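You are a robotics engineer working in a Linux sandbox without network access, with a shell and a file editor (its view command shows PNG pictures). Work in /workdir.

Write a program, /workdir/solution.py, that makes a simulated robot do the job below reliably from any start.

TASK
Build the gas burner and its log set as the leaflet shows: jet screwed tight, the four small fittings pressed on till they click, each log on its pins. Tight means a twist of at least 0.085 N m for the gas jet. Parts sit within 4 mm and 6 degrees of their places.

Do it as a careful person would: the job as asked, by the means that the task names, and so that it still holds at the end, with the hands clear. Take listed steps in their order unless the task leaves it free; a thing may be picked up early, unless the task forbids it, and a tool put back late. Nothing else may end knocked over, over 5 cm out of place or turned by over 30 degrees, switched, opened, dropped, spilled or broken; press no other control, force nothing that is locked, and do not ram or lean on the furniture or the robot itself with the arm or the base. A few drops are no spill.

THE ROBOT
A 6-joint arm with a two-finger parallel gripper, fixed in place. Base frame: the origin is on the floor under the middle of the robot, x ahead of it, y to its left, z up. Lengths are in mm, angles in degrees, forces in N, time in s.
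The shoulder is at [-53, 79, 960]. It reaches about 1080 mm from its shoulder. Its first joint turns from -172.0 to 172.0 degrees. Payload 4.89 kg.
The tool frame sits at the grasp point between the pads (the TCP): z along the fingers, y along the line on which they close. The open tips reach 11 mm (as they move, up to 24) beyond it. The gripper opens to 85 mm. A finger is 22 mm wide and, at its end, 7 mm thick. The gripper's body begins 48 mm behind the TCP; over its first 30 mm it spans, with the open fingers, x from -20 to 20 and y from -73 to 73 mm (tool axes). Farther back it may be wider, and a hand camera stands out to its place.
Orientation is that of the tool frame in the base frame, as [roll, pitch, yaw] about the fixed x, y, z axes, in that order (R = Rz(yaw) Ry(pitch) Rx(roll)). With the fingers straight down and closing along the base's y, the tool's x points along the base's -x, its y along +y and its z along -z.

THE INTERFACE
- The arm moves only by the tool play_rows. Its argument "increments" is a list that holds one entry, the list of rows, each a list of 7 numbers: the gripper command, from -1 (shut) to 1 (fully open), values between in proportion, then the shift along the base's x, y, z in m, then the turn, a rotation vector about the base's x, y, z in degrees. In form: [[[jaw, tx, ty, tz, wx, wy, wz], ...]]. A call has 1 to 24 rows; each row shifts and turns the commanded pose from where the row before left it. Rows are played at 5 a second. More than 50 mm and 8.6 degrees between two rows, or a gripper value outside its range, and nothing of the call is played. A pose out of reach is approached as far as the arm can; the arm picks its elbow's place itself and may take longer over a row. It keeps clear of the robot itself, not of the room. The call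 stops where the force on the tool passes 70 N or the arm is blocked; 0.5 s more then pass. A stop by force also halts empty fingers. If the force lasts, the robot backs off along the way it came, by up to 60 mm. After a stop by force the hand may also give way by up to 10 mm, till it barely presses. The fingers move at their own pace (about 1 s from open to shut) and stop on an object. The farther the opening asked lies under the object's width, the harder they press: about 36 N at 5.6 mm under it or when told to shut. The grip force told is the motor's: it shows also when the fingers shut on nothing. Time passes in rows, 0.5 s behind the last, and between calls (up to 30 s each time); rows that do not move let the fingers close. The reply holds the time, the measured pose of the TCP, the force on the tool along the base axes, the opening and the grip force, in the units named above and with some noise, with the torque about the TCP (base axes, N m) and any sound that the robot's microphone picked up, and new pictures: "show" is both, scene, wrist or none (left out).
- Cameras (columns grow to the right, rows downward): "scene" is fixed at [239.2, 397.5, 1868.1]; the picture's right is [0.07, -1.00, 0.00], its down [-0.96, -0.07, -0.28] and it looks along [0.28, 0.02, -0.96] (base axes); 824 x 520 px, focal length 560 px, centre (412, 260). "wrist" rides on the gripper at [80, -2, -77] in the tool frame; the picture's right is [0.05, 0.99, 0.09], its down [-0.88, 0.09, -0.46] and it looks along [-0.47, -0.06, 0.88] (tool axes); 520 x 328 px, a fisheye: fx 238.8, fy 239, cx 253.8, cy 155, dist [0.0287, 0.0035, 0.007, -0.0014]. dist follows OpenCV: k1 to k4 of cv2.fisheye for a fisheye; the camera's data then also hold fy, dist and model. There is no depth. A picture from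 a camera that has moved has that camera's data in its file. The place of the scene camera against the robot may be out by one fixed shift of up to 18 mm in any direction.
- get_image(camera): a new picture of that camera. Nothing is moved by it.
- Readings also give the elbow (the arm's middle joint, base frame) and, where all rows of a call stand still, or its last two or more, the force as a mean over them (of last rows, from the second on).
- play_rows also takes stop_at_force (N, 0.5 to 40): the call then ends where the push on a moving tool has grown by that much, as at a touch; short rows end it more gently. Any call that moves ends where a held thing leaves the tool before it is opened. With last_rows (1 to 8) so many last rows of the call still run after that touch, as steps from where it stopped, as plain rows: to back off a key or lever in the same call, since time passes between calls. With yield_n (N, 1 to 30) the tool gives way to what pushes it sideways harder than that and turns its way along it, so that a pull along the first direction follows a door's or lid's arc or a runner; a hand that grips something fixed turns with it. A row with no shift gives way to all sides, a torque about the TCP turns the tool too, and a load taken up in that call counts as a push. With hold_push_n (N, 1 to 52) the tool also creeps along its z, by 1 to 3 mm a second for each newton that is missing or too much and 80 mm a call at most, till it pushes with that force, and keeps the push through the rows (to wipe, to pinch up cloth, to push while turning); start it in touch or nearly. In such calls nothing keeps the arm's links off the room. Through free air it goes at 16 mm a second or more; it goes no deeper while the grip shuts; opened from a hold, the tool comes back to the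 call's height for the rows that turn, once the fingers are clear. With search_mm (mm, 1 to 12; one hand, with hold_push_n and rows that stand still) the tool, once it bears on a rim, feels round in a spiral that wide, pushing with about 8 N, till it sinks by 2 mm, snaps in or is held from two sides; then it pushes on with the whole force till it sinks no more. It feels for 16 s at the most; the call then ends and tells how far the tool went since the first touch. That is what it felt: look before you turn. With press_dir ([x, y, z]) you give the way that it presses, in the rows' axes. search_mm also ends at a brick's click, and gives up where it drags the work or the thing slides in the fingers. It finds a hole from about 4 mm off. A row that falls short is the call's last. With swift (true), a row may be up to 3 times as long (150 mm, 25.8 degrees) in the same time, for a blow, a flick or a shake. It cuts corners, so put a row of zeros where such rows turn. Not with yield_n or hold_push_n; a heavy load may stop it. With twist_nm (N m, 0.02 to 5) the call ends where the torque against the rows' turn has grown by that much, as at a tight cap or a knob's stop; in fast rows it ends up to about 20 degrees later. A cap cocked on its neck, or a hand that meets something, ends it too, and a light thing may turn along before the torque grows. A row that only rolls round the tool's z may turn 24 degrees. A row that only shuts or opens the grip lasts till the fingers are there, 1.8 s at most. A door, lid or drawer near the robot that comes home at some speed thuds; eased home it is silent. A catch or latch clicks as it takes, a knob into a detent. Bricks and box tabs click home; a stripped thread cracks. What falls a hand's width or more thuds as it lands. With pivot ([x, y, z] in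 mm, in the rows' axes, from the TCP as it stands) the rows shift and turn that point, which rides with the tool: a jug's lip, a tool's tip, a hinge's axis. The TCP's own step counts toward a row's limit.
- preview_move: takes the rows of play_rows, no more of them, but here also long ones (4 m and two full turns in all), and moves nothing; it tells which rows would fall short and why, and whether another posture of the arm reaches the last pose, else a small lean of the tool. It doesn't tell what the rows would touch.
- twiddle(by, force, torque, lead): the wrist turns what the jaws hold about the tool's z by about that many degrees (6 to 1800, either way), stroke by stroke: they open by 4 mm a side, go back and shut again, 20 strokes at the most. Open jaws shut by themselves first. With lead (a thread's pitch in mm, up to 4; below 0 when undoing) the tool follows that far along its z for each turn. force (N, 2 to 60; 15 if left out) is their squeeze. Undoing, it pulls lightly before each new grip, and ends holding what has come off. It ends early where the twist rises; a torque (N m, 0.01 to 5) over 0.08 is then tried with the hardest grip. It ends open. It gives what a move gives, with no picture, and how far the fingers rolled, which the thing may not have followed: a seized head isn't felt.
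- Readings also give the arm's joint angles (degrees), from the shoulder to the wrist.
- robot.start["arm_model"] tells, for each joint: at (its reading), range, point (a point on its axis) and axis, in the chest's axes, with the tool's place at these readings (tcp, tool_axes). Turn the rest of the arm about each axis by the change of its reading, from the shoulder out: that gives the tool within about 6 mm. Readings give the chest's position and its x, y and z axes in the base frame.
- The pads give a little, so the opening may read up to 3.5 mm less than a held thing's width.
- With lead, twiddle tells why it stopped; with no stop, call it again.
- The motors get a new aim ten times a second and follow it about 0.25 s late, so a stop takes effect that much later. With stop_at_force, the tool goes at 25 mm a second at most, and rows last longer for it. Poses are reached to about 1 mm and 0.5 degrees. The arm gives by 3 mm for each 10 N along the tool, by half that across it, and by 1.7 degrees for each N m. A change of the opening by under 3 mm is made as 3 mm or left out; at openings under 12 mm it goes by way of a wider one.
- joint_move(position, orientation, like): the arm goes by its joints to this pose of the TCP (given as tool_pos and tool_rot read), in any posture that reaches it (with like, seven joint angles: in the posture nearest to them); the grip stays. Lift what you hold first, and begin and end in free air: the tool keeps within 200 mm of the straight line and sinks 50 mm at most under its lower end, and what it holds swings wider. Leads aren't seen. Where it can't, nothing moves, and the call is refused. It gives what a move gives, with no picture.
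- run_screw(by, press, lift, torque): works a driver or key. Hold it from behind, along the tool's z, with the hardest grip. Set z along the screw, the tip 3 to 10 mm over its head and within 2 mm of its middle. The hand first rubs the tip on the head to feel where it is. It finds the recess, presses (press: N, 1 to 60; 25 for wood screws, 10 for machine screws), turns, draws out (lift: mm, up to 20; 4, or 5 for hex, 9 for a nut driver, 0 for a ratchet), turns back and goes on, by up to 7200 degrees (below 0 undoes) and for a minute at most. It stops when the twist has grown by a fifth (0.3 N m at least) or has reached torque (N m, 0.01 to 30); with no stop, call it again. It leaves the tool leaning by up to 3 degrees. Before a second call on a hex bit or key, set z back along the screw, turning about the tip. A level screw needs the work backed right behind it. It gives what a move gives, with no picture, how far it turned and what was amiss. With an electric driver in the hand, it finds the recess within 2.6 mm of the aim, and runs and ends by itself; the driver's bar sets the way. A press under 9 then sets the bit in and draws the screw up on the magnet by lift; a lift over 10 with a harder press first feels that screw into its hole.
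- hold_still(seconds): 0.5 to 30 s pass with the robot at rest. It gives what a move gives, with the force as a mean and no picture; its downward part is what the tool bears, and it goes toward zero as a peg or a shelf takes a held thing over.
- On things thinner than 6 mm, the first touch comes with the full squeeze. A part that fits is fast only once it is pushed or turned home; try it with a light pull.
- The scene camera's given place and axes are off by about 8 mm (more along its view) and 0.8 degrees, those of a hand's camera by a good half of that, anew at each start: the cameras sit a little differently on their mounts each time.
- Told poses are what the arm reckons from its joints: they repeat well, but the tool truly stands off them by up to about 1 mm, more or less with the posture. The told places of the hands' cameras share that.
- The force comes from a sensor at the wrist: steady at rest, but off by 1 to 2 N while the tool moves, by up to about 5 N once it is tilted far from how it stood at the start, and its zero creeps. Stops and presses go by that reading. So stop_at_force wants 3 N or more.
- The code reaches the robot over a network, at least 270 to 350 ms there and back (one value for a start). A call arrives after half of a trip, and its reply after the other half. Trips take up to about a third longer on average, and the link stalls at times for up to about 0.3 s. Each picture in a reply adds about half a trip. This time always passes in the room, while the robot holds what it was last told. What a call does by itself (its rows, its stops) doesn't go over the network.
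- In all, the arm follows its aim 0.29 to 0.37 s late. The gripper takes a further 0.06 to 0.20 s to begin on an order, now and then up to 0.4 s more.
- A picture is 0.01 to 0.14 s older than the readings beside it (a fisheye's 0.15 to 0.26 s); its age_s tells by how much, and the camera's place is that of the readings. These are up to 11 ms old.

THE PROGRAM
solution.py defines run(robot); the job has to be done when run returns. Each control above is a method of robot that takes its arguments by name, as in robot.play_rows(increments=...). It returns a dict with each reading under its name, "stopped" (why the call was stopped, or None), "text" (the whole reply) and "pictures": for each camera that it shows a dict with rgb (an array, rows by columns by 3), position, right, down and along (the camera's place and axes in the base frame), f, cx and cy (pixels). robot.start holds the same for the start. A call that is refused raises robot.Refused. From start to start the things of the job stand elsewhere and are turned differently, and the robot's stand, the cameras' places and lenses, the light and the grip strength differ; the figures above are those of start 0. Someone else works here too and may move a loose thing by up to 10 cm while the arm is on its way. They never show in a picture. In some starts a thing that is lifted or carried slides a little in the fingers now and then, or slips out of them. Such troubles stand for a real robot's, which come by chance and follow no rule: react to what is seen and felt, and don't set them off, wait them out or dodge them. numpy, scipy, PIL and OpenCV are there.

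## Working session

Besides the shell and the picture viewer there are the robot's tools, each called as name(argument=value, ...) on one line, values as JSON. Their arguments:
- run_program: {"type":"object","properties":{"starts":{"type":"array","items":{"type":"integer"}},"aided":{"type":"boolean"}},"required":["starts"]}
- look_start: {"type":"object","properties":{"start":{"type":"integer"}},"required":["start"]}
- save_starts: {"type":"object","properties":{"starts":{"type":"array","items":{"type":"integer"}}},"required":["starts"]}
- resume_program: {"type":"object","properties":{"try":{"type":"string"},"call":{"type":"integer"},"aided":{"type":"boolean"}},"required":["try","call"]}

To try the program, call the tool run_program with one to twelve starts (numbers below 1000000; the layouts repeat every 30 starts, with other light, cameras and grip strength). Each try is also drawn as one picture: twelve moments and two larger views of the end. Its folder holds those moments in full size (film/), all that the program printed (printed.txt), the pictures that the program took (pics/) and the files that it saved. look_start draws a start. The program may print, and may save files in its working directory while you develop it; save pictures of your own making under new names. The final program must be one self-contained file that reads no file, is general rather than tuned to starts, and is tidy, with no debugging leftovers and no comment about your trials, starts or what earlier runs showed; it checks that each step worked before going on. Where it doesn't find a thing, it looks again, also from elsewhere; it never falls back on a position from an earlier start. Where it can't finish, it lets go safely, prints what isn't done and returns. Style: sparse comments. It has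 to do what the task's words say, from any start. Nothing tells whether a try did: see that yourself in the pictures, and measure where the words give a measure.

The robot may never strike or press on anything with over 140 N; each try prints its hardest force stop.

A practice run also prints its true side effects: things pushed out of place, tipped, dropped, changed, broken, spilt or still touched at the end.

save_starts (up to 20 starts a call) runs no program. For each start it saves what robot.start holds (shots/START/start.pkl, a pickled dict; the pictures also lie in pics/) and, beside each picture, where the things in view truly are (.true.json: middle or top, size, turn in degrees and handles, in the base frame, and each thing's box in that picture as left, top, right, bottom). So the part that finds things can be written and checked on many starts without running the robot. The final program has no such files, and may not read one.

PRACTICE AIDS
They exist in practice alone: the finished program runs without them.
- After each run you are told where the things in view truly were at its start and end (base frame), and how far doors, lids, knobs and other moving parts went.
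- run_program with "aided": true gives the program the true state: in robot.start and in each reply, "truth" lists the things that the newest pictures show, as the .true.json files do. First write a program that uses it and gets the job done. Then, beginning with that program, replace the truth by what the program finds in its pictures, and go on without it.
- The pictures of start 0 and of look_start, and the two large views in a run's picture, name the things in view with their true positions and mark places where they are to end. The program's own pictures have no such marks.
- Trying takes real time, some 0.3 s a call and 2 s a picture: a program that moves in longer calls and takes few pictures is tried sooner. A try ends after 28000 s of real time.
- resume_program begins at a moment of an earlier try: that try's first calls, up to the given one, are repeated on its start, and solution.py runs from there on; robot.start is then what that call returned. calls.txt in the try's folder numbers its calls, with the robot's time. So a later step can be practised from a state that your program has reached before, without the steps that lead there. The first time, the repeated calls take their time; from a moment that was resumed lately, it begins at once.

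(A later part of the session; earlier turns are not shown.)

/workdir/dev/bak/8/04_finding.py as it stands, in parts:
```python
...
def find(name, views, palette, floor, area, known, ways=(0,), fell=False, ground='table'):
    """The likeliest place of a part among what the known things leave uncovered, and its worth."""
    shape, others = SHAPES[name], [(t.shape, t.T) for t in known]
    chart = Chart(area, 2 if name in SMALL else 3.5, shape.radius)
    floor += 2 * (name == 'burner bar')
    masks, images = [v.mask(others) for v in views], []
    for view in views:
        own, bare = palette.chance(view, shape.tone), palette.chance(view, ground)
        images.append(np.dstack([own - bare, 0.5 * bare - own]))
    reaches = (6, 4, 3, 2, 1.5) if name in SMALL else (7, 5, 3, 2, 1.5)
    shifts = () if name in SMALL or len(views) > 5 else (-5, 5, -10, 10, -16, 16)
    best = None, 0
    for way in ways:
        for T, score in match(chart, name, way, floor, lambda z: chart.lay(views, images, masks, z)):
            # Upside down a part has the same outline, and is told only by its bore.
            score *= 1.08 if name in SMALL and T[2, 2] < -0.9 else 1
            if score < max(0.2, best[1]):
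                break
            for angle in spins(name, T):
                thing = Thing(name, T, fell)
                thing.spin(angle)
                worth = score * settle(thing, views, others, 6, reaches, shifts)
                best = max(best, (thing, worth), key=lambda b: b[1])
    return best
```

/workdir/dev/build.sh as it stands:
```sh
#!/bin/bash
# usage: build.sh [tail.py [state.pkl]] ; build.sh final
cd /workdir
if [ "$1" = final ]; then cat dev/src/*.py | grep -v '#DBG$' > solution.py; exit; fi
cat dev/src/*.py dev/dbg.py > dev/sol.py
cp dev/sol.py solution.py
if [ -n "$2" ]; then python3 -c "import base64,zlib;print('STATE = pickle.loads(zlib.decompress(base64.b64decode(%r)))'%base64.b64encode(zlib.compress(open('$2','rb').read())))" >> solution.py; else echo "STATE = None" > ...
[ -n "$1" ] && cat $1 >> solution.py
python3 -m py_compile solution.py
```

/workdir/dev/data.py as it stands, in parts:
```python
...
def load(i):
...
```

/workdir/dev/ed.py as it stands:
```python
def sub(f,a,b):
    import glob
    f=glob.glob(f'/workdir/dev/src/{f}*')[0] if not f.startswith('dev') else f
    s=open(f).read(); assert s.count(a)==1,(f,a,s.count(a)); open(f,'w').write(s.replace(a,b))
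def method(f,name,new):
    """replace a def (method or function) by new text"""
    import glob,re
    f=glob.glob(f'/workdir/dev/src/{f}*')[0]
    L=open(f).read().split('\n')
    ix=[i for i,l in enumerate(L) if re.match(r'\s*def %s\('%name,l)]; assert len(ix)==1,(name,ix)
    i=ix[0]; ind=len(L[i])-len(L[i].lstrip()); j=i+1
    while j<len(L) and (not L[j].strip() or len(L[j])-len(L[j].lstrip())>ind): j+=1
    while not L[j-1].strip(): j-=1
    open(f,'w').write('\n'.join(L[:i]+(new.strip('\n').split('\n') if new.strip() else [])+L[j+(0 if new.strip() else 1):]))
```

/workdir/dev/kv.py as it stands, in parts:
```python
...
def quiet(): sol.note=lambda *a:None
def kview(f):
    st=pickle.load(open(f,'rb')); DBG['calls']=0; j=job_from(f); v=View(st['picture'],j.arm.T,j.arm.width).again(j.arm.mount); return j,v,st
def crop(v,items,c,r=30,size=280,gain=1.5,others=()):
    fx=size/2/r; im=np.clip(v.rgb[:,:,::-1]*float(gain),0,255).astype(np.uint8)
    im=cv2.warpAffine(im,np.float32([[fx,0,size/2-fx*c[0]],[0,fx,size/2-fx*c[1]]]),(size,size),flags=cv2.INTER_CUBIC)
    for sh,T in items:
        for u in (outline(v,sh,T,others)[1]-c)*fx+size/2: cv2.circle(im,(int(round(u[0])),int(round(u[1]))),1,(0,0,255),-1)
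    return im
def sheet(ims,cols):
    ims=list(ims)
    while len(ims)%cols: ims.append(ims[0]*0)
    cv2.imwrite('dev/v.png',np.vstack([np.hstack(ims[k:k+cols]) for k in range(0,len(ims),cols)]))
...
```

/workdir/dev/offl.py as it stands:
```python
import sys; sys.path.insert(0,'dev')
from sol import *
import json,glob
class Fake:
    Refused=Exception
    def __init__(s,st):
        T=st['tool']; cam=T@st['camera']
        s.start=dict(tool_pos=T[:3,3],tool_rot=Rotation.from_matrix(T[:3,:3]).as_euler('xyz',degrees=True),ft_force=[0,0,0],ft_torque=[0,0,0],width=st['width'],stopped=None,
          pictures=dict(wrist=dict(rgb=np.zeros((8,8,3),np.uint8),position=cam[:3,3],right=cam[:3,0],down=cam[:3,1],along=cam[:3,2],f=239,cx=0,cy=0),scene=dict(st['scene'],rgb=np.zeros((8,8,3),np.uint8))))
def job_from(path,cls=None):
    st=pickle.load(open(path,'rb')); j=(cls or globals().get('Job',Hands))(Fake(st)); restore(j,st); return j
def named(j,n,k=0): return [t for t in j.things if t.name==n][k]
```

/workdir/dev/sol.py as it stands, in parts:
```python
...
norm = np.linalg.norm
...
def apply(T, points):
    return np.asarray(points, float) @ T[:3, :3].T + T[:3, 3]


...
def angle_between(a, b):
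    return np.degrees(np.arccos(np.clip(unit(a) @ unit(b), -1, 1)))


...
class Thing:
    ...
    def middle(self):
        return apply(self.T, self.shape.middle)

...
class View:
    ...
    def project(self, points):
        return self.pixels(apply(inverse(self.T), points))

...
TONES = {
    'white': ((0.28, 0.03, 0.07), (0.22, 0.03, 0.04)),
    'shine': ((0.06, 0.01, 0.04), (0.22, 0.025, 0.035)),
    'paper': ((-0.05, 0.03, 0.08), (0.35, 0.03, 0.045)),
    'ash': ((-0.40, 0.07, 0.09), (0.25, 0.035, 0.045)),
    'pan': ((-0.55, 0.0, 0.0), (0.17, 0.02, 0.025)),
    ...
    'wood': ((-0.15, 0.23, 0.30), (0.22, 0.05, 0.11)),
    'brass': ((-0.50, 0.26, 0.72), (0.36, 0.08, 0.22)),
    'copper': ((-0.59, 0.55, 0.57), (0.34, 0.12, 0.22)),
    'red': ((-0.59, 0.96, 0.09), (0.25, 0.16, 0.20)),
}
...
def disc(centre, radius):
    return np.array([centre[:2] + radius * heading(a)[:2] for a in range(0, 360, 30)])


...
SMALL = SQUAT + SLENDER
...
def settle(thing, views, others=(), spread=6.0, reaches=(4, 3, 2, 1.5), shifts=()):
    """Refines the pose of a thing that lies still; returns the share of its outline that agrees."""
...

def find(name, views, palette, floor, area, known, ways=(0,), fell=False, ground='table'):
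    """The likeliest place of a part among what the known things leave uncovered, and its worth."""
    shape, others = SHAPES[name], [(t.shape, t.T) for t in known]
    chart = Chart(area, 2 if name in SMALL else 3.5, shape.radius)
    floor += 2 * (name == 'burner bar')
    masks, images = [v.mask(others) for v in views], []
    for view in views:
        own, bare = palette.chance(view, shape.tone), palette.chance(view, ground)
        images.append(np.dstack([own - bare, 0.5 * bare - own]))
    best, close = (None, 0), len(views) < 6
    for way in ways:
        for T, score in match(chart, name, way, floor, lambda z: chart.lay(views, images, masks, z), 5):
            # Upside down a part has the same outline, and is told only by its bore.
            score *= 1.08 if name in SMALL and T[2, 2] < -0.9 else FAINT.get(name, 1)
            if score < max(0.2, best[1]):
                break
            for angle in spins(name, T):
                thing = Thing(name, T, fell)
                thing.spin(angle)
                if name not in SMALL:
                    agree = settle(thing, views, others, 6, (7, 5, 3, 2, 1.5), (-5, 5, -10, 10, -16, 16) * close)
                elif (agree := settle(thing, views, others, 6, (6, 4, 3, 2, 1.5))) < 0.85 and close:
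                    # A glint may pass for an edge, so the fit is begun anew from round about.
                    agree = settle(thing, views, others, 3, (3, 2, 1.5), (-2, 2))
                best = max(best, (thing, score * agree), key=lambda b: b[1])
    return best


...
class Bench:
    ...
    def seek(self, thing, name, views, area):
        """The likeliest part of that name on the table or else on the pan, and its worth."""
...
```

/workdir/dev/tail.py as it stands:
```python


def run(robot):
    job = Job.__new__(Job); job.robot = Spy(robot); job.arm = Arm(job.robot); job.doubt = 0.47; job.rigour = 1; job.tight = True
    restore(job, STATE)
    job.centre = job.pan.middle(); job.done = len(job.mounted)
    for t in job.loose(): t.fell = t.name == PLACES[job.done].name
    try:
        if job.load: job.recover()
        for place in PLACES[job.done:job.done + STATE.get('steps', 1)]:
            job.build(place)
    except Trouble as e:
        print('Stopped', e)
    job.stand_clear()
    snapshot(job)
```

```bash
cd /workdir && cat > dev/t_col2.py <<'P'
from kv import *
quiet()
R=pickle.load(open('dev/col.pkl','rb'))
def ev():
    for n,D in R.items():
        if not D or n=='spark electrode': continue
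        out=[]
        for s,x in D.items():
            den=lambda m,sp:(1+(((x['px']-m)/sp)**2).sum(1)/12)**-7.5/np.prod(sp)
            table=den(x['table'],(0.15,0.02,0.032))+0.1*den(x['table']-(0.35,0,0),(0.2,0.028,0.05))
            k={t:0.3*den(*TONES[t]) for t in TONES}; kit=sum(k.values())
            out.append([(k[t]/(0.9*k[t]+0.1*kit+table/2+0.5)).mean() for t in ('brass','copper','red','oak')])
        print('  ',n,'min',np.min(out,0),'p5',np.percentile(out,5,0),'med',np.median(out,0),'max',np.max(out,0))
ev()
TONES['red']=((-0.63,1.0,0.25),(0.22,0.14,0.36)); TONES['copper']=((-0.6,0.56,0.65),(0.34,0.11,0.29)); TONES['brass']=((-0.52,0.26,0.77),(0.35,0.07,0.255))
print(); ev()
P
python3 dev/t_col2.py
```

```text
   gas jet min [0.65 0.05 0.   0.  ] p5 [0.78 0.08 0.   0.  ] med [0.95 0.2  0.   0.04] max [0.98 0.75 0.01 0.92]
   pilot hood min [0.65 0.05 0.   0.  ] p5 [0.77 0.08 0.   0.  ] med [0.94 0.19 0.   0.04] max [0.98 0.79 0.   0.75]
   flame sensor min [0.   0.55 0.   0.  ] p5 [0.   0.75 0.01 0.  ] med [0.06 0.93 0.06 0.  ] max [0.57 0.98 0.74 0.16]
   igniter button min [0.  0.  0.1 0. ] p5 [0.   0.   0.61 0.  ] med [0.   0.05 0.95 0.  ] max [0.02 0.91 0.98 0.04]

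   gas jet min [0.69 0.05 0.   0.  ] p5 [0.81 0.06 0.   0.  ] med [0.96 0.13 0.   0.05] max [0.99 0.77 0.01 0.92]
   pilot hood min [0.65 0.04 0.   0.  ] p5 [0.78 0.06 0.   0.  ] med [0.94 0.12 0.   0.05] max [0.98 0.77 0.01 0.76]
   flame sensor min [0.   0.68 0.01 0.  ] p5 [0.   0.83 0.02 0.  ] med [0.03 0.93 0.08 0.  ] max [0.47 0.97 0.77 0.17]
   igniter button min [0.   0.   0.61 0.  ] p5 [0.   0.   0.74 0.  ] med [0.   0.05 0.94 0.  ] max [0.02 0.86 0.98 0.04]
```

```bash
cd /workdir && PYTHONPATH=dev python3 - <<'P'
from ed import *
sub('04',"((-0.50, 0.26, 0.72), (0.36, 0.08, 0.22))","((-0.52, 0.26, 0.77), (0.35, 0.07, 0.255))")
sub('04',"((-0.59, 0.55, 0.57), (0.34, 0.12, 0.22))","((-0.60, 0.56, 0.65), (0.34, 0.11, 0.29))")
sub('04',"((-0.59, 0.96, 0.09), (0.25, 0.16, 0.20))","((-0.63, 1.0, 0.25), (0.22, 0.14, 0.36))")
P
dev/build.sh; cat > dev/t_all.py <<'P'
from kv import *
quiet(); import collections
R=collections.defaultdict(dict); seen=set()
ds=sorted(glob.glob('runs/0[3-7]*_start*'))
for d in ds:
    s=int(d.split('start')[1])
    if s%2!=int(sys.argv[1]): continue
    for f in sorted(glob.glob(d+'/k*_spot*.pkl')):
        i=int(f.split('spot')[1][:-4])
        if (s,i) in seen: continue
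        try: j,v,st=kview(f)
        except Exception as e: continue
        t=j.things[i]; n=t.name
        if n not in st['truth'] or not hasattr(j.palette,'level'): continue
        tr=min(st['truth'][n],key=lambda x:norm(t.middle()-x['centre']))
        if norm(t.middle()-tr['centre'])>6 or n=='burner bar': continue
        seen.add((s,i))
        th,w=j.seek(t,n,[v],disc(t.middle(),40))
        riv={}
        if n in ('flame sensor','igniter button'):
            o='flame sensor' if n[0]=='i' else 'igniter button'; riv=j.seek(t,o,[v],disc(t.middle(),15))[1]
        R[n][s,i]=(float(w),th and float(norm(th.middle()-tr['centre'])),riv,f)
pickle.dump(dict(R),open(f'dev/all{sys.argv[1]}.pkl','wb'))
P
(timeout 570 python3 dev/t_all.py 0 & timeout 570 python3 dev/t_all.py 1; wait); python3 - <<'P'
import pickle
A,B=[pickle.load(open(f'dev/all{k}.pkl','rb')) for k in (0,1)]
for n in A:
    D={**A[n],**B[n]}; L=sorted(D,key=lambda k:D[k][0])
    print(n,len(D),[(k[0],round(D[k][0],2)) for k in L[:6]],'err',[(k[0],round(D[k][1] or 99,1)) for k in D if (D[k][1] or 99)>3.5],'riv',sorted([(round(D[k][2]/D[k][0],2),k[0]) for k in D if D[k][2]])[-3:])
P
```

```text
gas jet 146 [(399, 0.95), (67, 0.96), (215, 0.98), (170, 0.99), (158, 1.01), (94, 1.02)] err [] riv []
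pilot hood 138 [(51, 0.58), (109, 0.68), (57, 0.74), (199, 0.79), (4, 0.9), (15, 0.9)] err [(51, 12.5), (57, 13.8), (109, 12.9)] riv []
spark electrode 138 [(172, 0.78), (103, 0.79), (443, 0.79), (368, 0.8), (349, 0.82), (447, 0.83)] err [] riv []
flame sensor 137 [(175, 0.86), (399, 0.89), (445, 0.9), (457, 0.9), (55, 0.98), (69, 0.98)] err [] riv [(np.float64(0.23), 189), (np.float64(0.24), 69), (np.float64(0.34), 445)]
igniter button 136 [(196, 0.84), (56, 0.92), (187, 0.95), (458, 0.96), (69, 0.96), (422, 0.97)] err [] riv [(np.float64(0.38), 456), (np.float64(0.41), 196), (np.float64(0.49), 56)]
grate bar 266 [(100, 0.58), (172, 0.63), (459, 0.65), (399, 0.66), (100, 0.68), (104, 0.71)] err [] riv []
ash log 131 [(212, 0.42), (196, 0.45), (212, 0.46), (438, 0.57), (185, 0.6), (215, 0.63)] err [] riv []
oak log 129 [(199, 0.63), (212, 0.66), (105, 0.67), (51, 0.69), (55, 0.7), (185, 0.7)] err [] riv []
birch log 260 [(368, 0.5), (451, 0.57), (449, 0.63), (421, 0.65), (209, 0.67), (15, 0.68)] err [] riv []
charred log 124 [(170, 1.04), (1, 1.06), (15, 1.07), (94, 1.09), (110, 1.09), (451, 1.11)] err [] riv []
```

```bash
cd /workdir && cat > dev/t_h.py <<'P'
from kv import *
quiet()
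D=pickle.load(open('dev/all1.pkl','rb'))['pilot hood']; ims=[]
for k,x in D.items():
    if k[0] in (51,57,109,199):
        j,v,st=kview(x[3]); t=j.things[k[1]]; th,w=j.seek(t,t.name,[v],disc(t.middle(),40))
        print(x[3],w,th.T[:3,2],t.T[:3,2],th.middle()-t.middle())
        ims.append(crop(v,[(th.shape,th.T)],v.project(t.middle()),60,330,1.2))
sheet(ims,4)
P
python3 dev/t_h.py; for s in 51 57 109; do grep -h 'spot pilot' runs/03[0-9]_start$s/notes.txt | head -3; done
```

```text
runs/035_start51/k0123_spot12.pkl 0.5800690494599889 [ 0. -0.  1.] [-0.99 -0.13  0.02] [9.34 1.35 9.45]
runs/035_start57/k0112_spot12.pkl 0.7403489578337896 [0. 0. 1.] [-0.45  0.89  0.02] [ 7.03 -7.61  9.45]
runs/038_start109/k0118_spot12.pkl 0.6766418272798712 [-0.  0.  1.] [-0.91 -0.42  0.02] [ 9.53 -0.12  9.44]
runs/049_start199/k0124_spot12.pkl 0.787696727271219 [-0.92 -0.4   0.02] [-0.92 -0.39  0.02] [-0.24  0.68 -0.  ]
[123 367s cpu32] spot pilot hood 1.05 off [-0.2  0.4  0. ] yaw 8.0 tilt 89
[112 359s cpu30] spot pilot hood 1.15 off [-0.4  0.9  0.9] yaw -64.0 tilt 89
[118 349s cpu32] spot pilot hood 0.67 off [ 9.2 -1.1  8.8] yaw 24.0 tilt 89
[123 368s cpu42] spot pilot hood 1.00 off [-0.7 -1.1 -0.6] yaw 24.0 tilt 89
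```

View /workdir/dev/v.png

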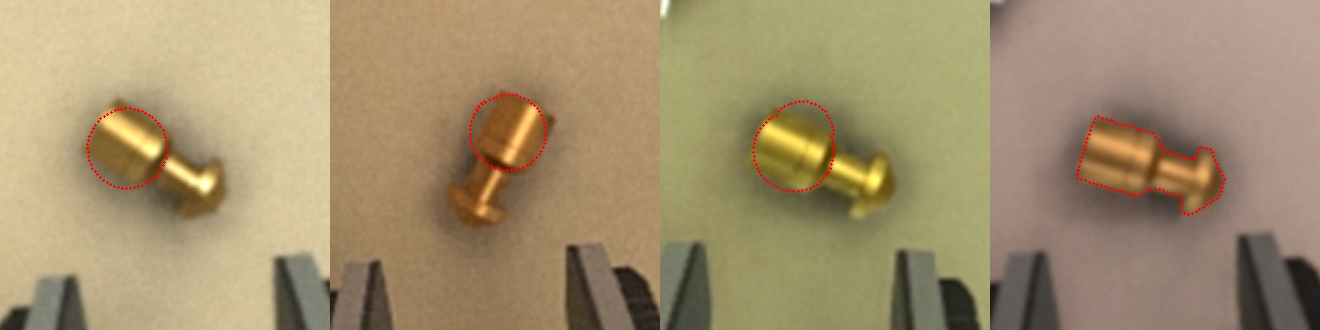

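```bash
cd /workdir && cat > dev/t_h.py <<'P'
from kv import *
quiet()
D=pickle.load(open('dev/all1.pkl','rb'))['pilot hood']; ims=[]
old=sol.settle
def spy(th,views,*a,**k):
    T0=th.T; g=old(th,views,*a,**k)
    if abs(T0[2,2])<.5 and T0[:3,2]@t.T[:3,2]>0:
        print('   ',(apply(T0,th.shape.middle)-t.middle()).round(1),round(angle_between(T0[:3,2],t.T[:3,2])),'->',(th.middle()-t.middle()).round(1),round(angle_between(th.T[:3,2],t.T[:3,2])),round(g,2))
        if len(a)<4 and len(mine)<2: mine.append(crop(v,[(th.shape,T0)],v.project(t.middle()),50,330,1.2)); mine.append(crop(v,[(th.shape,th.T)],v.project(t.middle()),50,330,1.2))
    return g
sol.settle=spy
for k,x in D.items():
    if k[0] in (51,57,109):
        mine=[]; j,v,st=kview(x[3]); t=j.things[k[1]]; th,w=j.seek(t,t.name,[v],disc(t.middle(),40)); ims+=mine
        print(x[3],w)
sheet(ims,4)
P
python3 dev/t_h.py
```

```text
    [2.2 0.2 0. ] 7 -> [ 0.6  3.4 -0. ] 4 0.45
    [ 0.6  3.4 -0. ] 4 -> [ 0.6  3.5 -0. ] 4 0.47
    [14.2  0.2  0. ] 23 -> [18.1  1.3  0. ] 14 0.19
    [18.1  1.3  0. ] 14 -> [18.6  2.4  0. ] 7 0.24
runs/035_start51/k0123_spot12.pkl 0.5800690494599889
    [0.2 0.2 0. ] 3 -> [3.4 1.  0. ] 6 0.45
    [3.4 1.  0. ] 6 -> [ 4.4  1.7 -0. ] 1 0.55
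runs/035_start57/k0112_spot12.pkl 0.7403489578337896
    [ 0.2  0.2 -0. ] 5 -> [-1.7  2.9 -0. ] 5 0.39
    [-1.7  2.9 -0. ] 5 -> [-1.7  2.9 -0. ] 4 0.39
    [12.2  6.2 -0. ] 5 -> [14.9  7.9 -0. ] 2 0.28
    [14.9  7.9 -0. ] 2 -> [14.9  7.9 -0. ] 2 0.29
runs/038_start109/k0118_spot12.pkl 0.6766418272798712
```

```bash
cd /workdir && PYTHONPATH=dev python3 - <<'P'
from ed import *
sub('04','''                if name not in SMALL:
                    agree = settle(thing, views, others, 6, (7, 5, 3, 2, 1.5), (-5, 5, -10, 10, -16, 16) * close)
                elif (agree := settle(thing, views, others, 6, (6, 4, 3, 2, 1.5))) < 0.85 and close:
                    # A glint may pass for an edge, so the fit is begun anew from round about.
                    agree = settle(thing, views, others, 3, (3, 2, 1.5), (-2, 2))
                best = max(best, (thing, score * agree), key=lambda b: b[1])
''','''                best = max(best, (thing, score * try_out(thing, views, others)), key=lambda b: b[1])
''')
sub('04','''    best, close = (None, 0), len(views) < 6
''','''    best = None, 0
''')
sub('04','''def find(name, views,''','''def try_out(thing, views, others):
    """Settles a rough candidate; returns the share of its outline that agrees."""
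    close, rough = len(views) < 6, thing.T
    if thing.name not in SMALL:
        return settle(thing, views, others, 6, (7, 5, 3, 2, 1.5), (-5, 5, -10, 10, -16, 16) * close)
    agree = settle(thing, views, others, 6, (6, 4, 3, 2, 1.5))
    # A glint may pass for an edge, so a poor fit is begun anew from round about.
    for T in (thing.T, rough) * close:
        twin = Thing(thing.name, T, thing.fell)
        if agree < 0.85 and (again := settle(twin, views, others, 3, (3, 2, 1.5), (-2, 2))) > agree:
            thing.T, agree = twin.T, again
    return agree


def find(name, views,''')
P
dev/build.sh; sed -i "s/if norm(t.middle()-tr\['centre'\])>6 or n=='burner bar'/if norm(t.middle()-tr['centre'])>6 or n not in SMALL/" dev/t_all.py
(timeout 570 python3 dev/t_all.py 0 & timeout 570 python3 dev/t_all.py 1; wait); cat > dev/t_all2.py <<'P'
import pickle
A,B=[pickle.load(open(f'dev/all{k}.pkl','rb')) for k in (0,1)]
for n in A:
    D={**A[n],**B[n]}; L=sorted(D,key=lambda k:D[k][0])
    print(n,len(D),[(k[0],round(D[k][0],2)) for k in L[:4]],'err',[(k[0],round(D[k][1] or 99,1)) for k in D if (D[k][1] or 99)>2.5],'riv',sorted([(round(float(D[k][2]/D[k][0]),2),k[0]) for k in D if D[k][2]])[-2:])
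P
python3 dev/t_all2.py
```

```text
gas jet 146 [(399, 0.97), (170, 0.99), (67, 1.0), (215, 1.0)] err [] riv []
pilot hood 138 [(199, 0.84), (4, 0.9), (435, 0.9), (15, 0.91)] err [] riv []
spark electrode 138 [(172, 0.79), (103, 0.79), (443, 0.79), (368, 0.8)] err [(68, 2.9), (458, 3.1), (453, 2.9)] riv []
flame sensor 137 [(175, 0.88), (399, 0.89), (445, 0.91), (457, 0.91)] err [] riv [(0.24, 69), (0.34, 445)]
igniter button 136 [(196, 0.84), (56, 0.92), (187, 0.95), (69, 0.96)] err [] riv [(0.41, 196), (0.49, 56)]
```

```bash
cd /workdir && cat dev/t_sv.py | head -30; a=$(ls -d runs/063_start* runs/071_start45[3-8] | sed 's#runs/##;s#_start#/#'); b=$(ls -d runs/065_start* runs/070_start44[2-6] runs/048_start164 2>/dev/null| sed 's#runs/##;s#_start#/#'); (timeout 570 python3 dev/t_sv.py $a > /tmp/a.txt & timeout 570 python3 dev/t_sv.py $b > /tmp/b.txt; wait); cat /tmp/a.txt /tmp/b.txt | cut -c1-200
```

```text
from kv import *
quiet()
for d in sys.argv[1:]:
    d='runs/'+d.replace('/','_start')
    f=sorted(glob.glob(d+'/s0*.pkl'))[0]; DBG['calls']=0; j=job_from(f)
    log=pickle.load(open(d+'/log.pkl','rb'))
    calls=[c for c,n,k,r in log if n=='get_image'][:13]
    tr={}
    for c,n,k,r in log:
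        if c<=calls[-1]:
            for t in r.get('truth',[]):
                if 'centre' in t: tr.setdefault(t['name'],[]).append(t['centre'])
    vs=views_at(d,calls,j)
    j.set_out(j.pan.T,j.arm.mount,vs); o=d[5:]
    for name in SEARCH_ORDER:
        t,w=find(name,vs,j.palette,j.table.height,j.table.area,j.things)
        e=min(norm(t.middle()-c) for c in tr[name]) if t and name in tr else -1
        o+=f" {name[:3]} {w:.2f}"+(f"(!{e:.0f})" if e>5 else '')
        if w>SURE: j.things.append(t)
    print(o,flush=True)
063_start212 oak 0.70 ash 0.52 bur 0.83 gra 0.89 gra 0.92 bir 1.08 bir 1.06 cha 0.96 ign 0.93 fla 0.89 pil 0.89 spa 0.69 gas 1.28
063_start215 oak 0.68 ash 0.81 bur 0.88 gra 0.73 gra 0.65 bir 1.19 bir 0.93 cha 1.14 ign 1.08 fla 0.90 pil 0.96 spa 1.02 gas 0.94
063_start313 oak 0.70 ash 0.70 bur 0.95 gra 1.01 gra 0.90 bir 1.24 bir 1.17 cha 1.19 ign 1.08 fla 1.20 pil 1.12 spa 0.91 gas 0.98
063_start325 oak 0.89 ash 1.17 bur 0.97 gra 0.98 gra 1.03 bir 1.35 bir 1.25 cha 0.96 ign 1.21 fla 1.05 pil 1.15 spa 1.04 gas 1.18
063_start330 oak 0.67 ash 0.89 bur 0.94 gra 0.99 gra 1.01 bir 1.20 bir 1.15 cha 1.11 ign 0.91 fla 1.16 pil 1.16 spa 0.86 gas 1.08
063_start340 oak 0.59 ash 0.99 bur 0.84 gra 1.03 gra 1.02 bir 1.25 bir 0.99 cha 1.04 ign 1.09 fla 1.19 pil 0.91 spa 0.91 gas 0.72
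063_start344 oak 0.65 ash 0.89 bur 0.83 gra 0.98 gra 0.82 bir 0.94 bir 0.90 cha 1.00 ign 0.93 fla 1.19 pil 0.98 spa 0.90 gas 1.15
063_start345 oak 0.63 ash 0.40 bur 0.88 gra 0.74 gra 0.74 bir 1.18 bir 0.99 cha 1.19 ign 0.92 fla 1.00 pil 0.95 spa 0.81 gas 1.14
063_start347 oak 0.90 ash 1.12 bur 1.07 gra 0.93 gra 0.95 bir 1.43 bir 1.15 cha 1.29 ign 0.80 fla 1.14 pil 1.05 spa 1.11 gas 1.03
063_start353 oak 0.77 ash 1.08 bur 0.91 gra 0.99 gra 0.71 bir 1.14 bir 0.47(!12) cha 1.06 ign 1.04 fla 1.01 pil 1.04 spa 0.72 gas 0.88
063_start399 oak 0.68 ash 0.76 bur 0.93 gra 0.92 gra 0.55 bir 1.15 bir 1.12 cha 0.98 ign 1.01 fla 0.91 pil 1.00 spa 0.87 gas 0.92
063_start401 oak 0.83 ash 0.91 bur 1.11 gra 1.02 gra 1.01 bir 1.25 bir 1.22 cha 1.22 ign 0.94 fla 1.12 pil 0.81 spa 0.99 gas 0.95
071_start453 oak 0.65 ash 1.10 bur 0.91 gra 0.89 gra 0.85 bir 1.21 bir 1.11 cha 1.04 ign 0.72 fla 1.11 pil 1.07 spa 0.84 gas 1.21
071_start454 oak 0.84 ash 0.99 bur 1.04 gra 1.01 gra 0.86 bir 1.07 bir 0.95 cha 1.07 ign 1.04 fla 1.09 pil 1.19 spa 1.04 gas 1.12
071_start455 oak 0.77 ash 1.02 bur 0.94 gra 0.83 gra 0.72 bir 1.34 bir 1.04 cha 1.29 ign 1.07 fla 1.09 pil 1.07 spa 1.01 gas 1.22
071_start456 oak 0.69 ash 0.97 bur 0.93 gra 0.81 gra 0.79 bir 1.23 bir 1.17 cha 1.17 ign 0.96 fla 1.15 pil 1.03 spa 1.02 gas 1.05
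071_start457 oak 0.73 ash 1.18 bur 1.07 gra 0.94 gra 0.91 bir 1.34 bir 1.28 cha 1.22 ign 0.94 fla 0.92 pil 1.13 spa 1.09 gas 1.03
071_start458 oak 0.68 ash 0.84 bur 0.92 gra 0.96 gra 0.95 bir 1.23 bir 1.11 cha 1.15 ign 0.93 fla 1.14 pil 1.01 spa 1.01 gas 1.07
048_start164 oak 0.63 ash 0.61 bur 0.82 gra 0.96 gra 0.91 bir 1.05 bir 0.99 cha 1.14 ign 0.87 fla 1.07 pil 0.93 spa 0.83 gas 1.13
065_start345 oak 0.63 ash 0.40 bur 0.90 gra 0.73 gra 0.74 bir 1.11 bir 0.97 cha 1.10 ign 0.93 fla 1.05 pil 0.95 spa 0.84 gas 1.14
065_start349 oak 0.72 ash 0.73 bur 0.91 gra 0.93 gra 0.69 bir 1.01 bir 0.50 cha 1.02 ign 0.94 fla 1.17 pil 0.92 spa 0.76 gas 1.09
065_start368 oak 0.65 ash 0.60 bur 0.91 gra 0.95 gra 0.90 bir 0.75 bir 0.72 cha 1.00 ign 0.89 fla 1.03 pil 1.19 spa 0.73 gas 1.14
065_start417 oak 0.61 ash 0.64 bur 1.02 gra 0.81 gra 0.78 bir 1.09 bir 0.98 cha 1.11 ign 1.04 fla 0.74 pil 0.90 spa 0.77 gas 0.93
065_start418 oak 0.75 ash 1.08 bur 0.97 gra 0.99 gra 0.93 bir 1.22 bir 1.01 cha 1.23 ign 0.91 fla 1.06 pil 1.25 spa 0.92 gas 1.18
065_start419 oak 0.72 ash 1.13 bur 1.03 gra 1.03 gra 0.97 bir 1.41 bir 1.20 cha 1.20 ign 1.00 fla 1.12 pil 1.09 spa 0.85 gas 1.05
065_start420 oak 0.60 ash 1.22 bur 0.95 gra 0.90 gra 0.91 bir 1.35 bir 1.13 cha 1.11 ign 1.00 fla 1.08 pil 0.92 spa 1.01 gas 1.09
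065_start421 oak 0.68 ash 0.86 bur 1.02 gra 1.02 gra 0.97 bir 1.24 bir 0.66 cha 0.94 ign 0.82 fla 1.08 pil 1.14 spa 0.83 gas 1.21
065_start422 oak 0.72 ash 1.27 bur 1.00 gra 1.04 gra 1.02 bir 1.31 bir 1.31 cha 1.00 ign 1.00 fla 1.16 pil 1.04 spa 0.88 gas 1.26
065_start424 oak 0.66 ash 0.90 bur 0.92 gra 0.92 gra 0.91 bir 1.08 bir 1.05 cha 0.88 ign 1.04 fla 1.11 pil 1.15 spa 0.82 gas 1.14
065_start426 oak 0.90 ash 1.34 bur 0.98 gra 1.04 gra 0.99 bir 1.37 bir 1.27 cha 1.17 ign 1.16 fla 1.15 pil 1.10 spa 1.03 gas 1.19
065_start427 oak 0.82 ash 1.09 bur 1.06 gra 1.00 gra 0.88 bir 1.36 bir 1.30 cha 1.21 ign 0.80 fla 1.09 pil 1.22 spa 0.99 gas 1.19
070_start442 oak 0.85 ash 1.07 bur 1.08 gra 0.87 gra 0.85 bir 1.22 bir 1.22 cha 1.14 ign 0.96 fla 1.11 pil 1.06 spa 1.01 gas 1.16
070_start443 oak 0.79 ash 1.02 bur 0.90 gra 0.93 gra 0.62 bir 1.18 bir 1.08 cha 1.06 ign 0.97 fla 1.06 pil 0.96 spa 0.92 gas 1.11
070_start444 oak 0.77 ash 1.21 bur 0.92 gra 0.96 gra 0.96 bir 1.41 bir 1.05 cha 1.04 ign 0.99 fla 1.04 pil 1.08 spa 0.82 gas 1.14
070_start445 oak 0.64 ash 1.10 bur 0.89 gra 0.92 gra 0.97 bir 1.19 bir 1.16 cha 1.06 ign 1.15 fla 0.74 pil 1.10 spa 0.96 gas 1.09
070_start446 oak 0.86 ash 0.99 bur 0.95 gra 0.83 gra 0.85 bir 1.29 bir 1.11 cha 0.75 ign 1.08 fla 0.91 pil 1.23 spa 0.98 gas 1.13
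```

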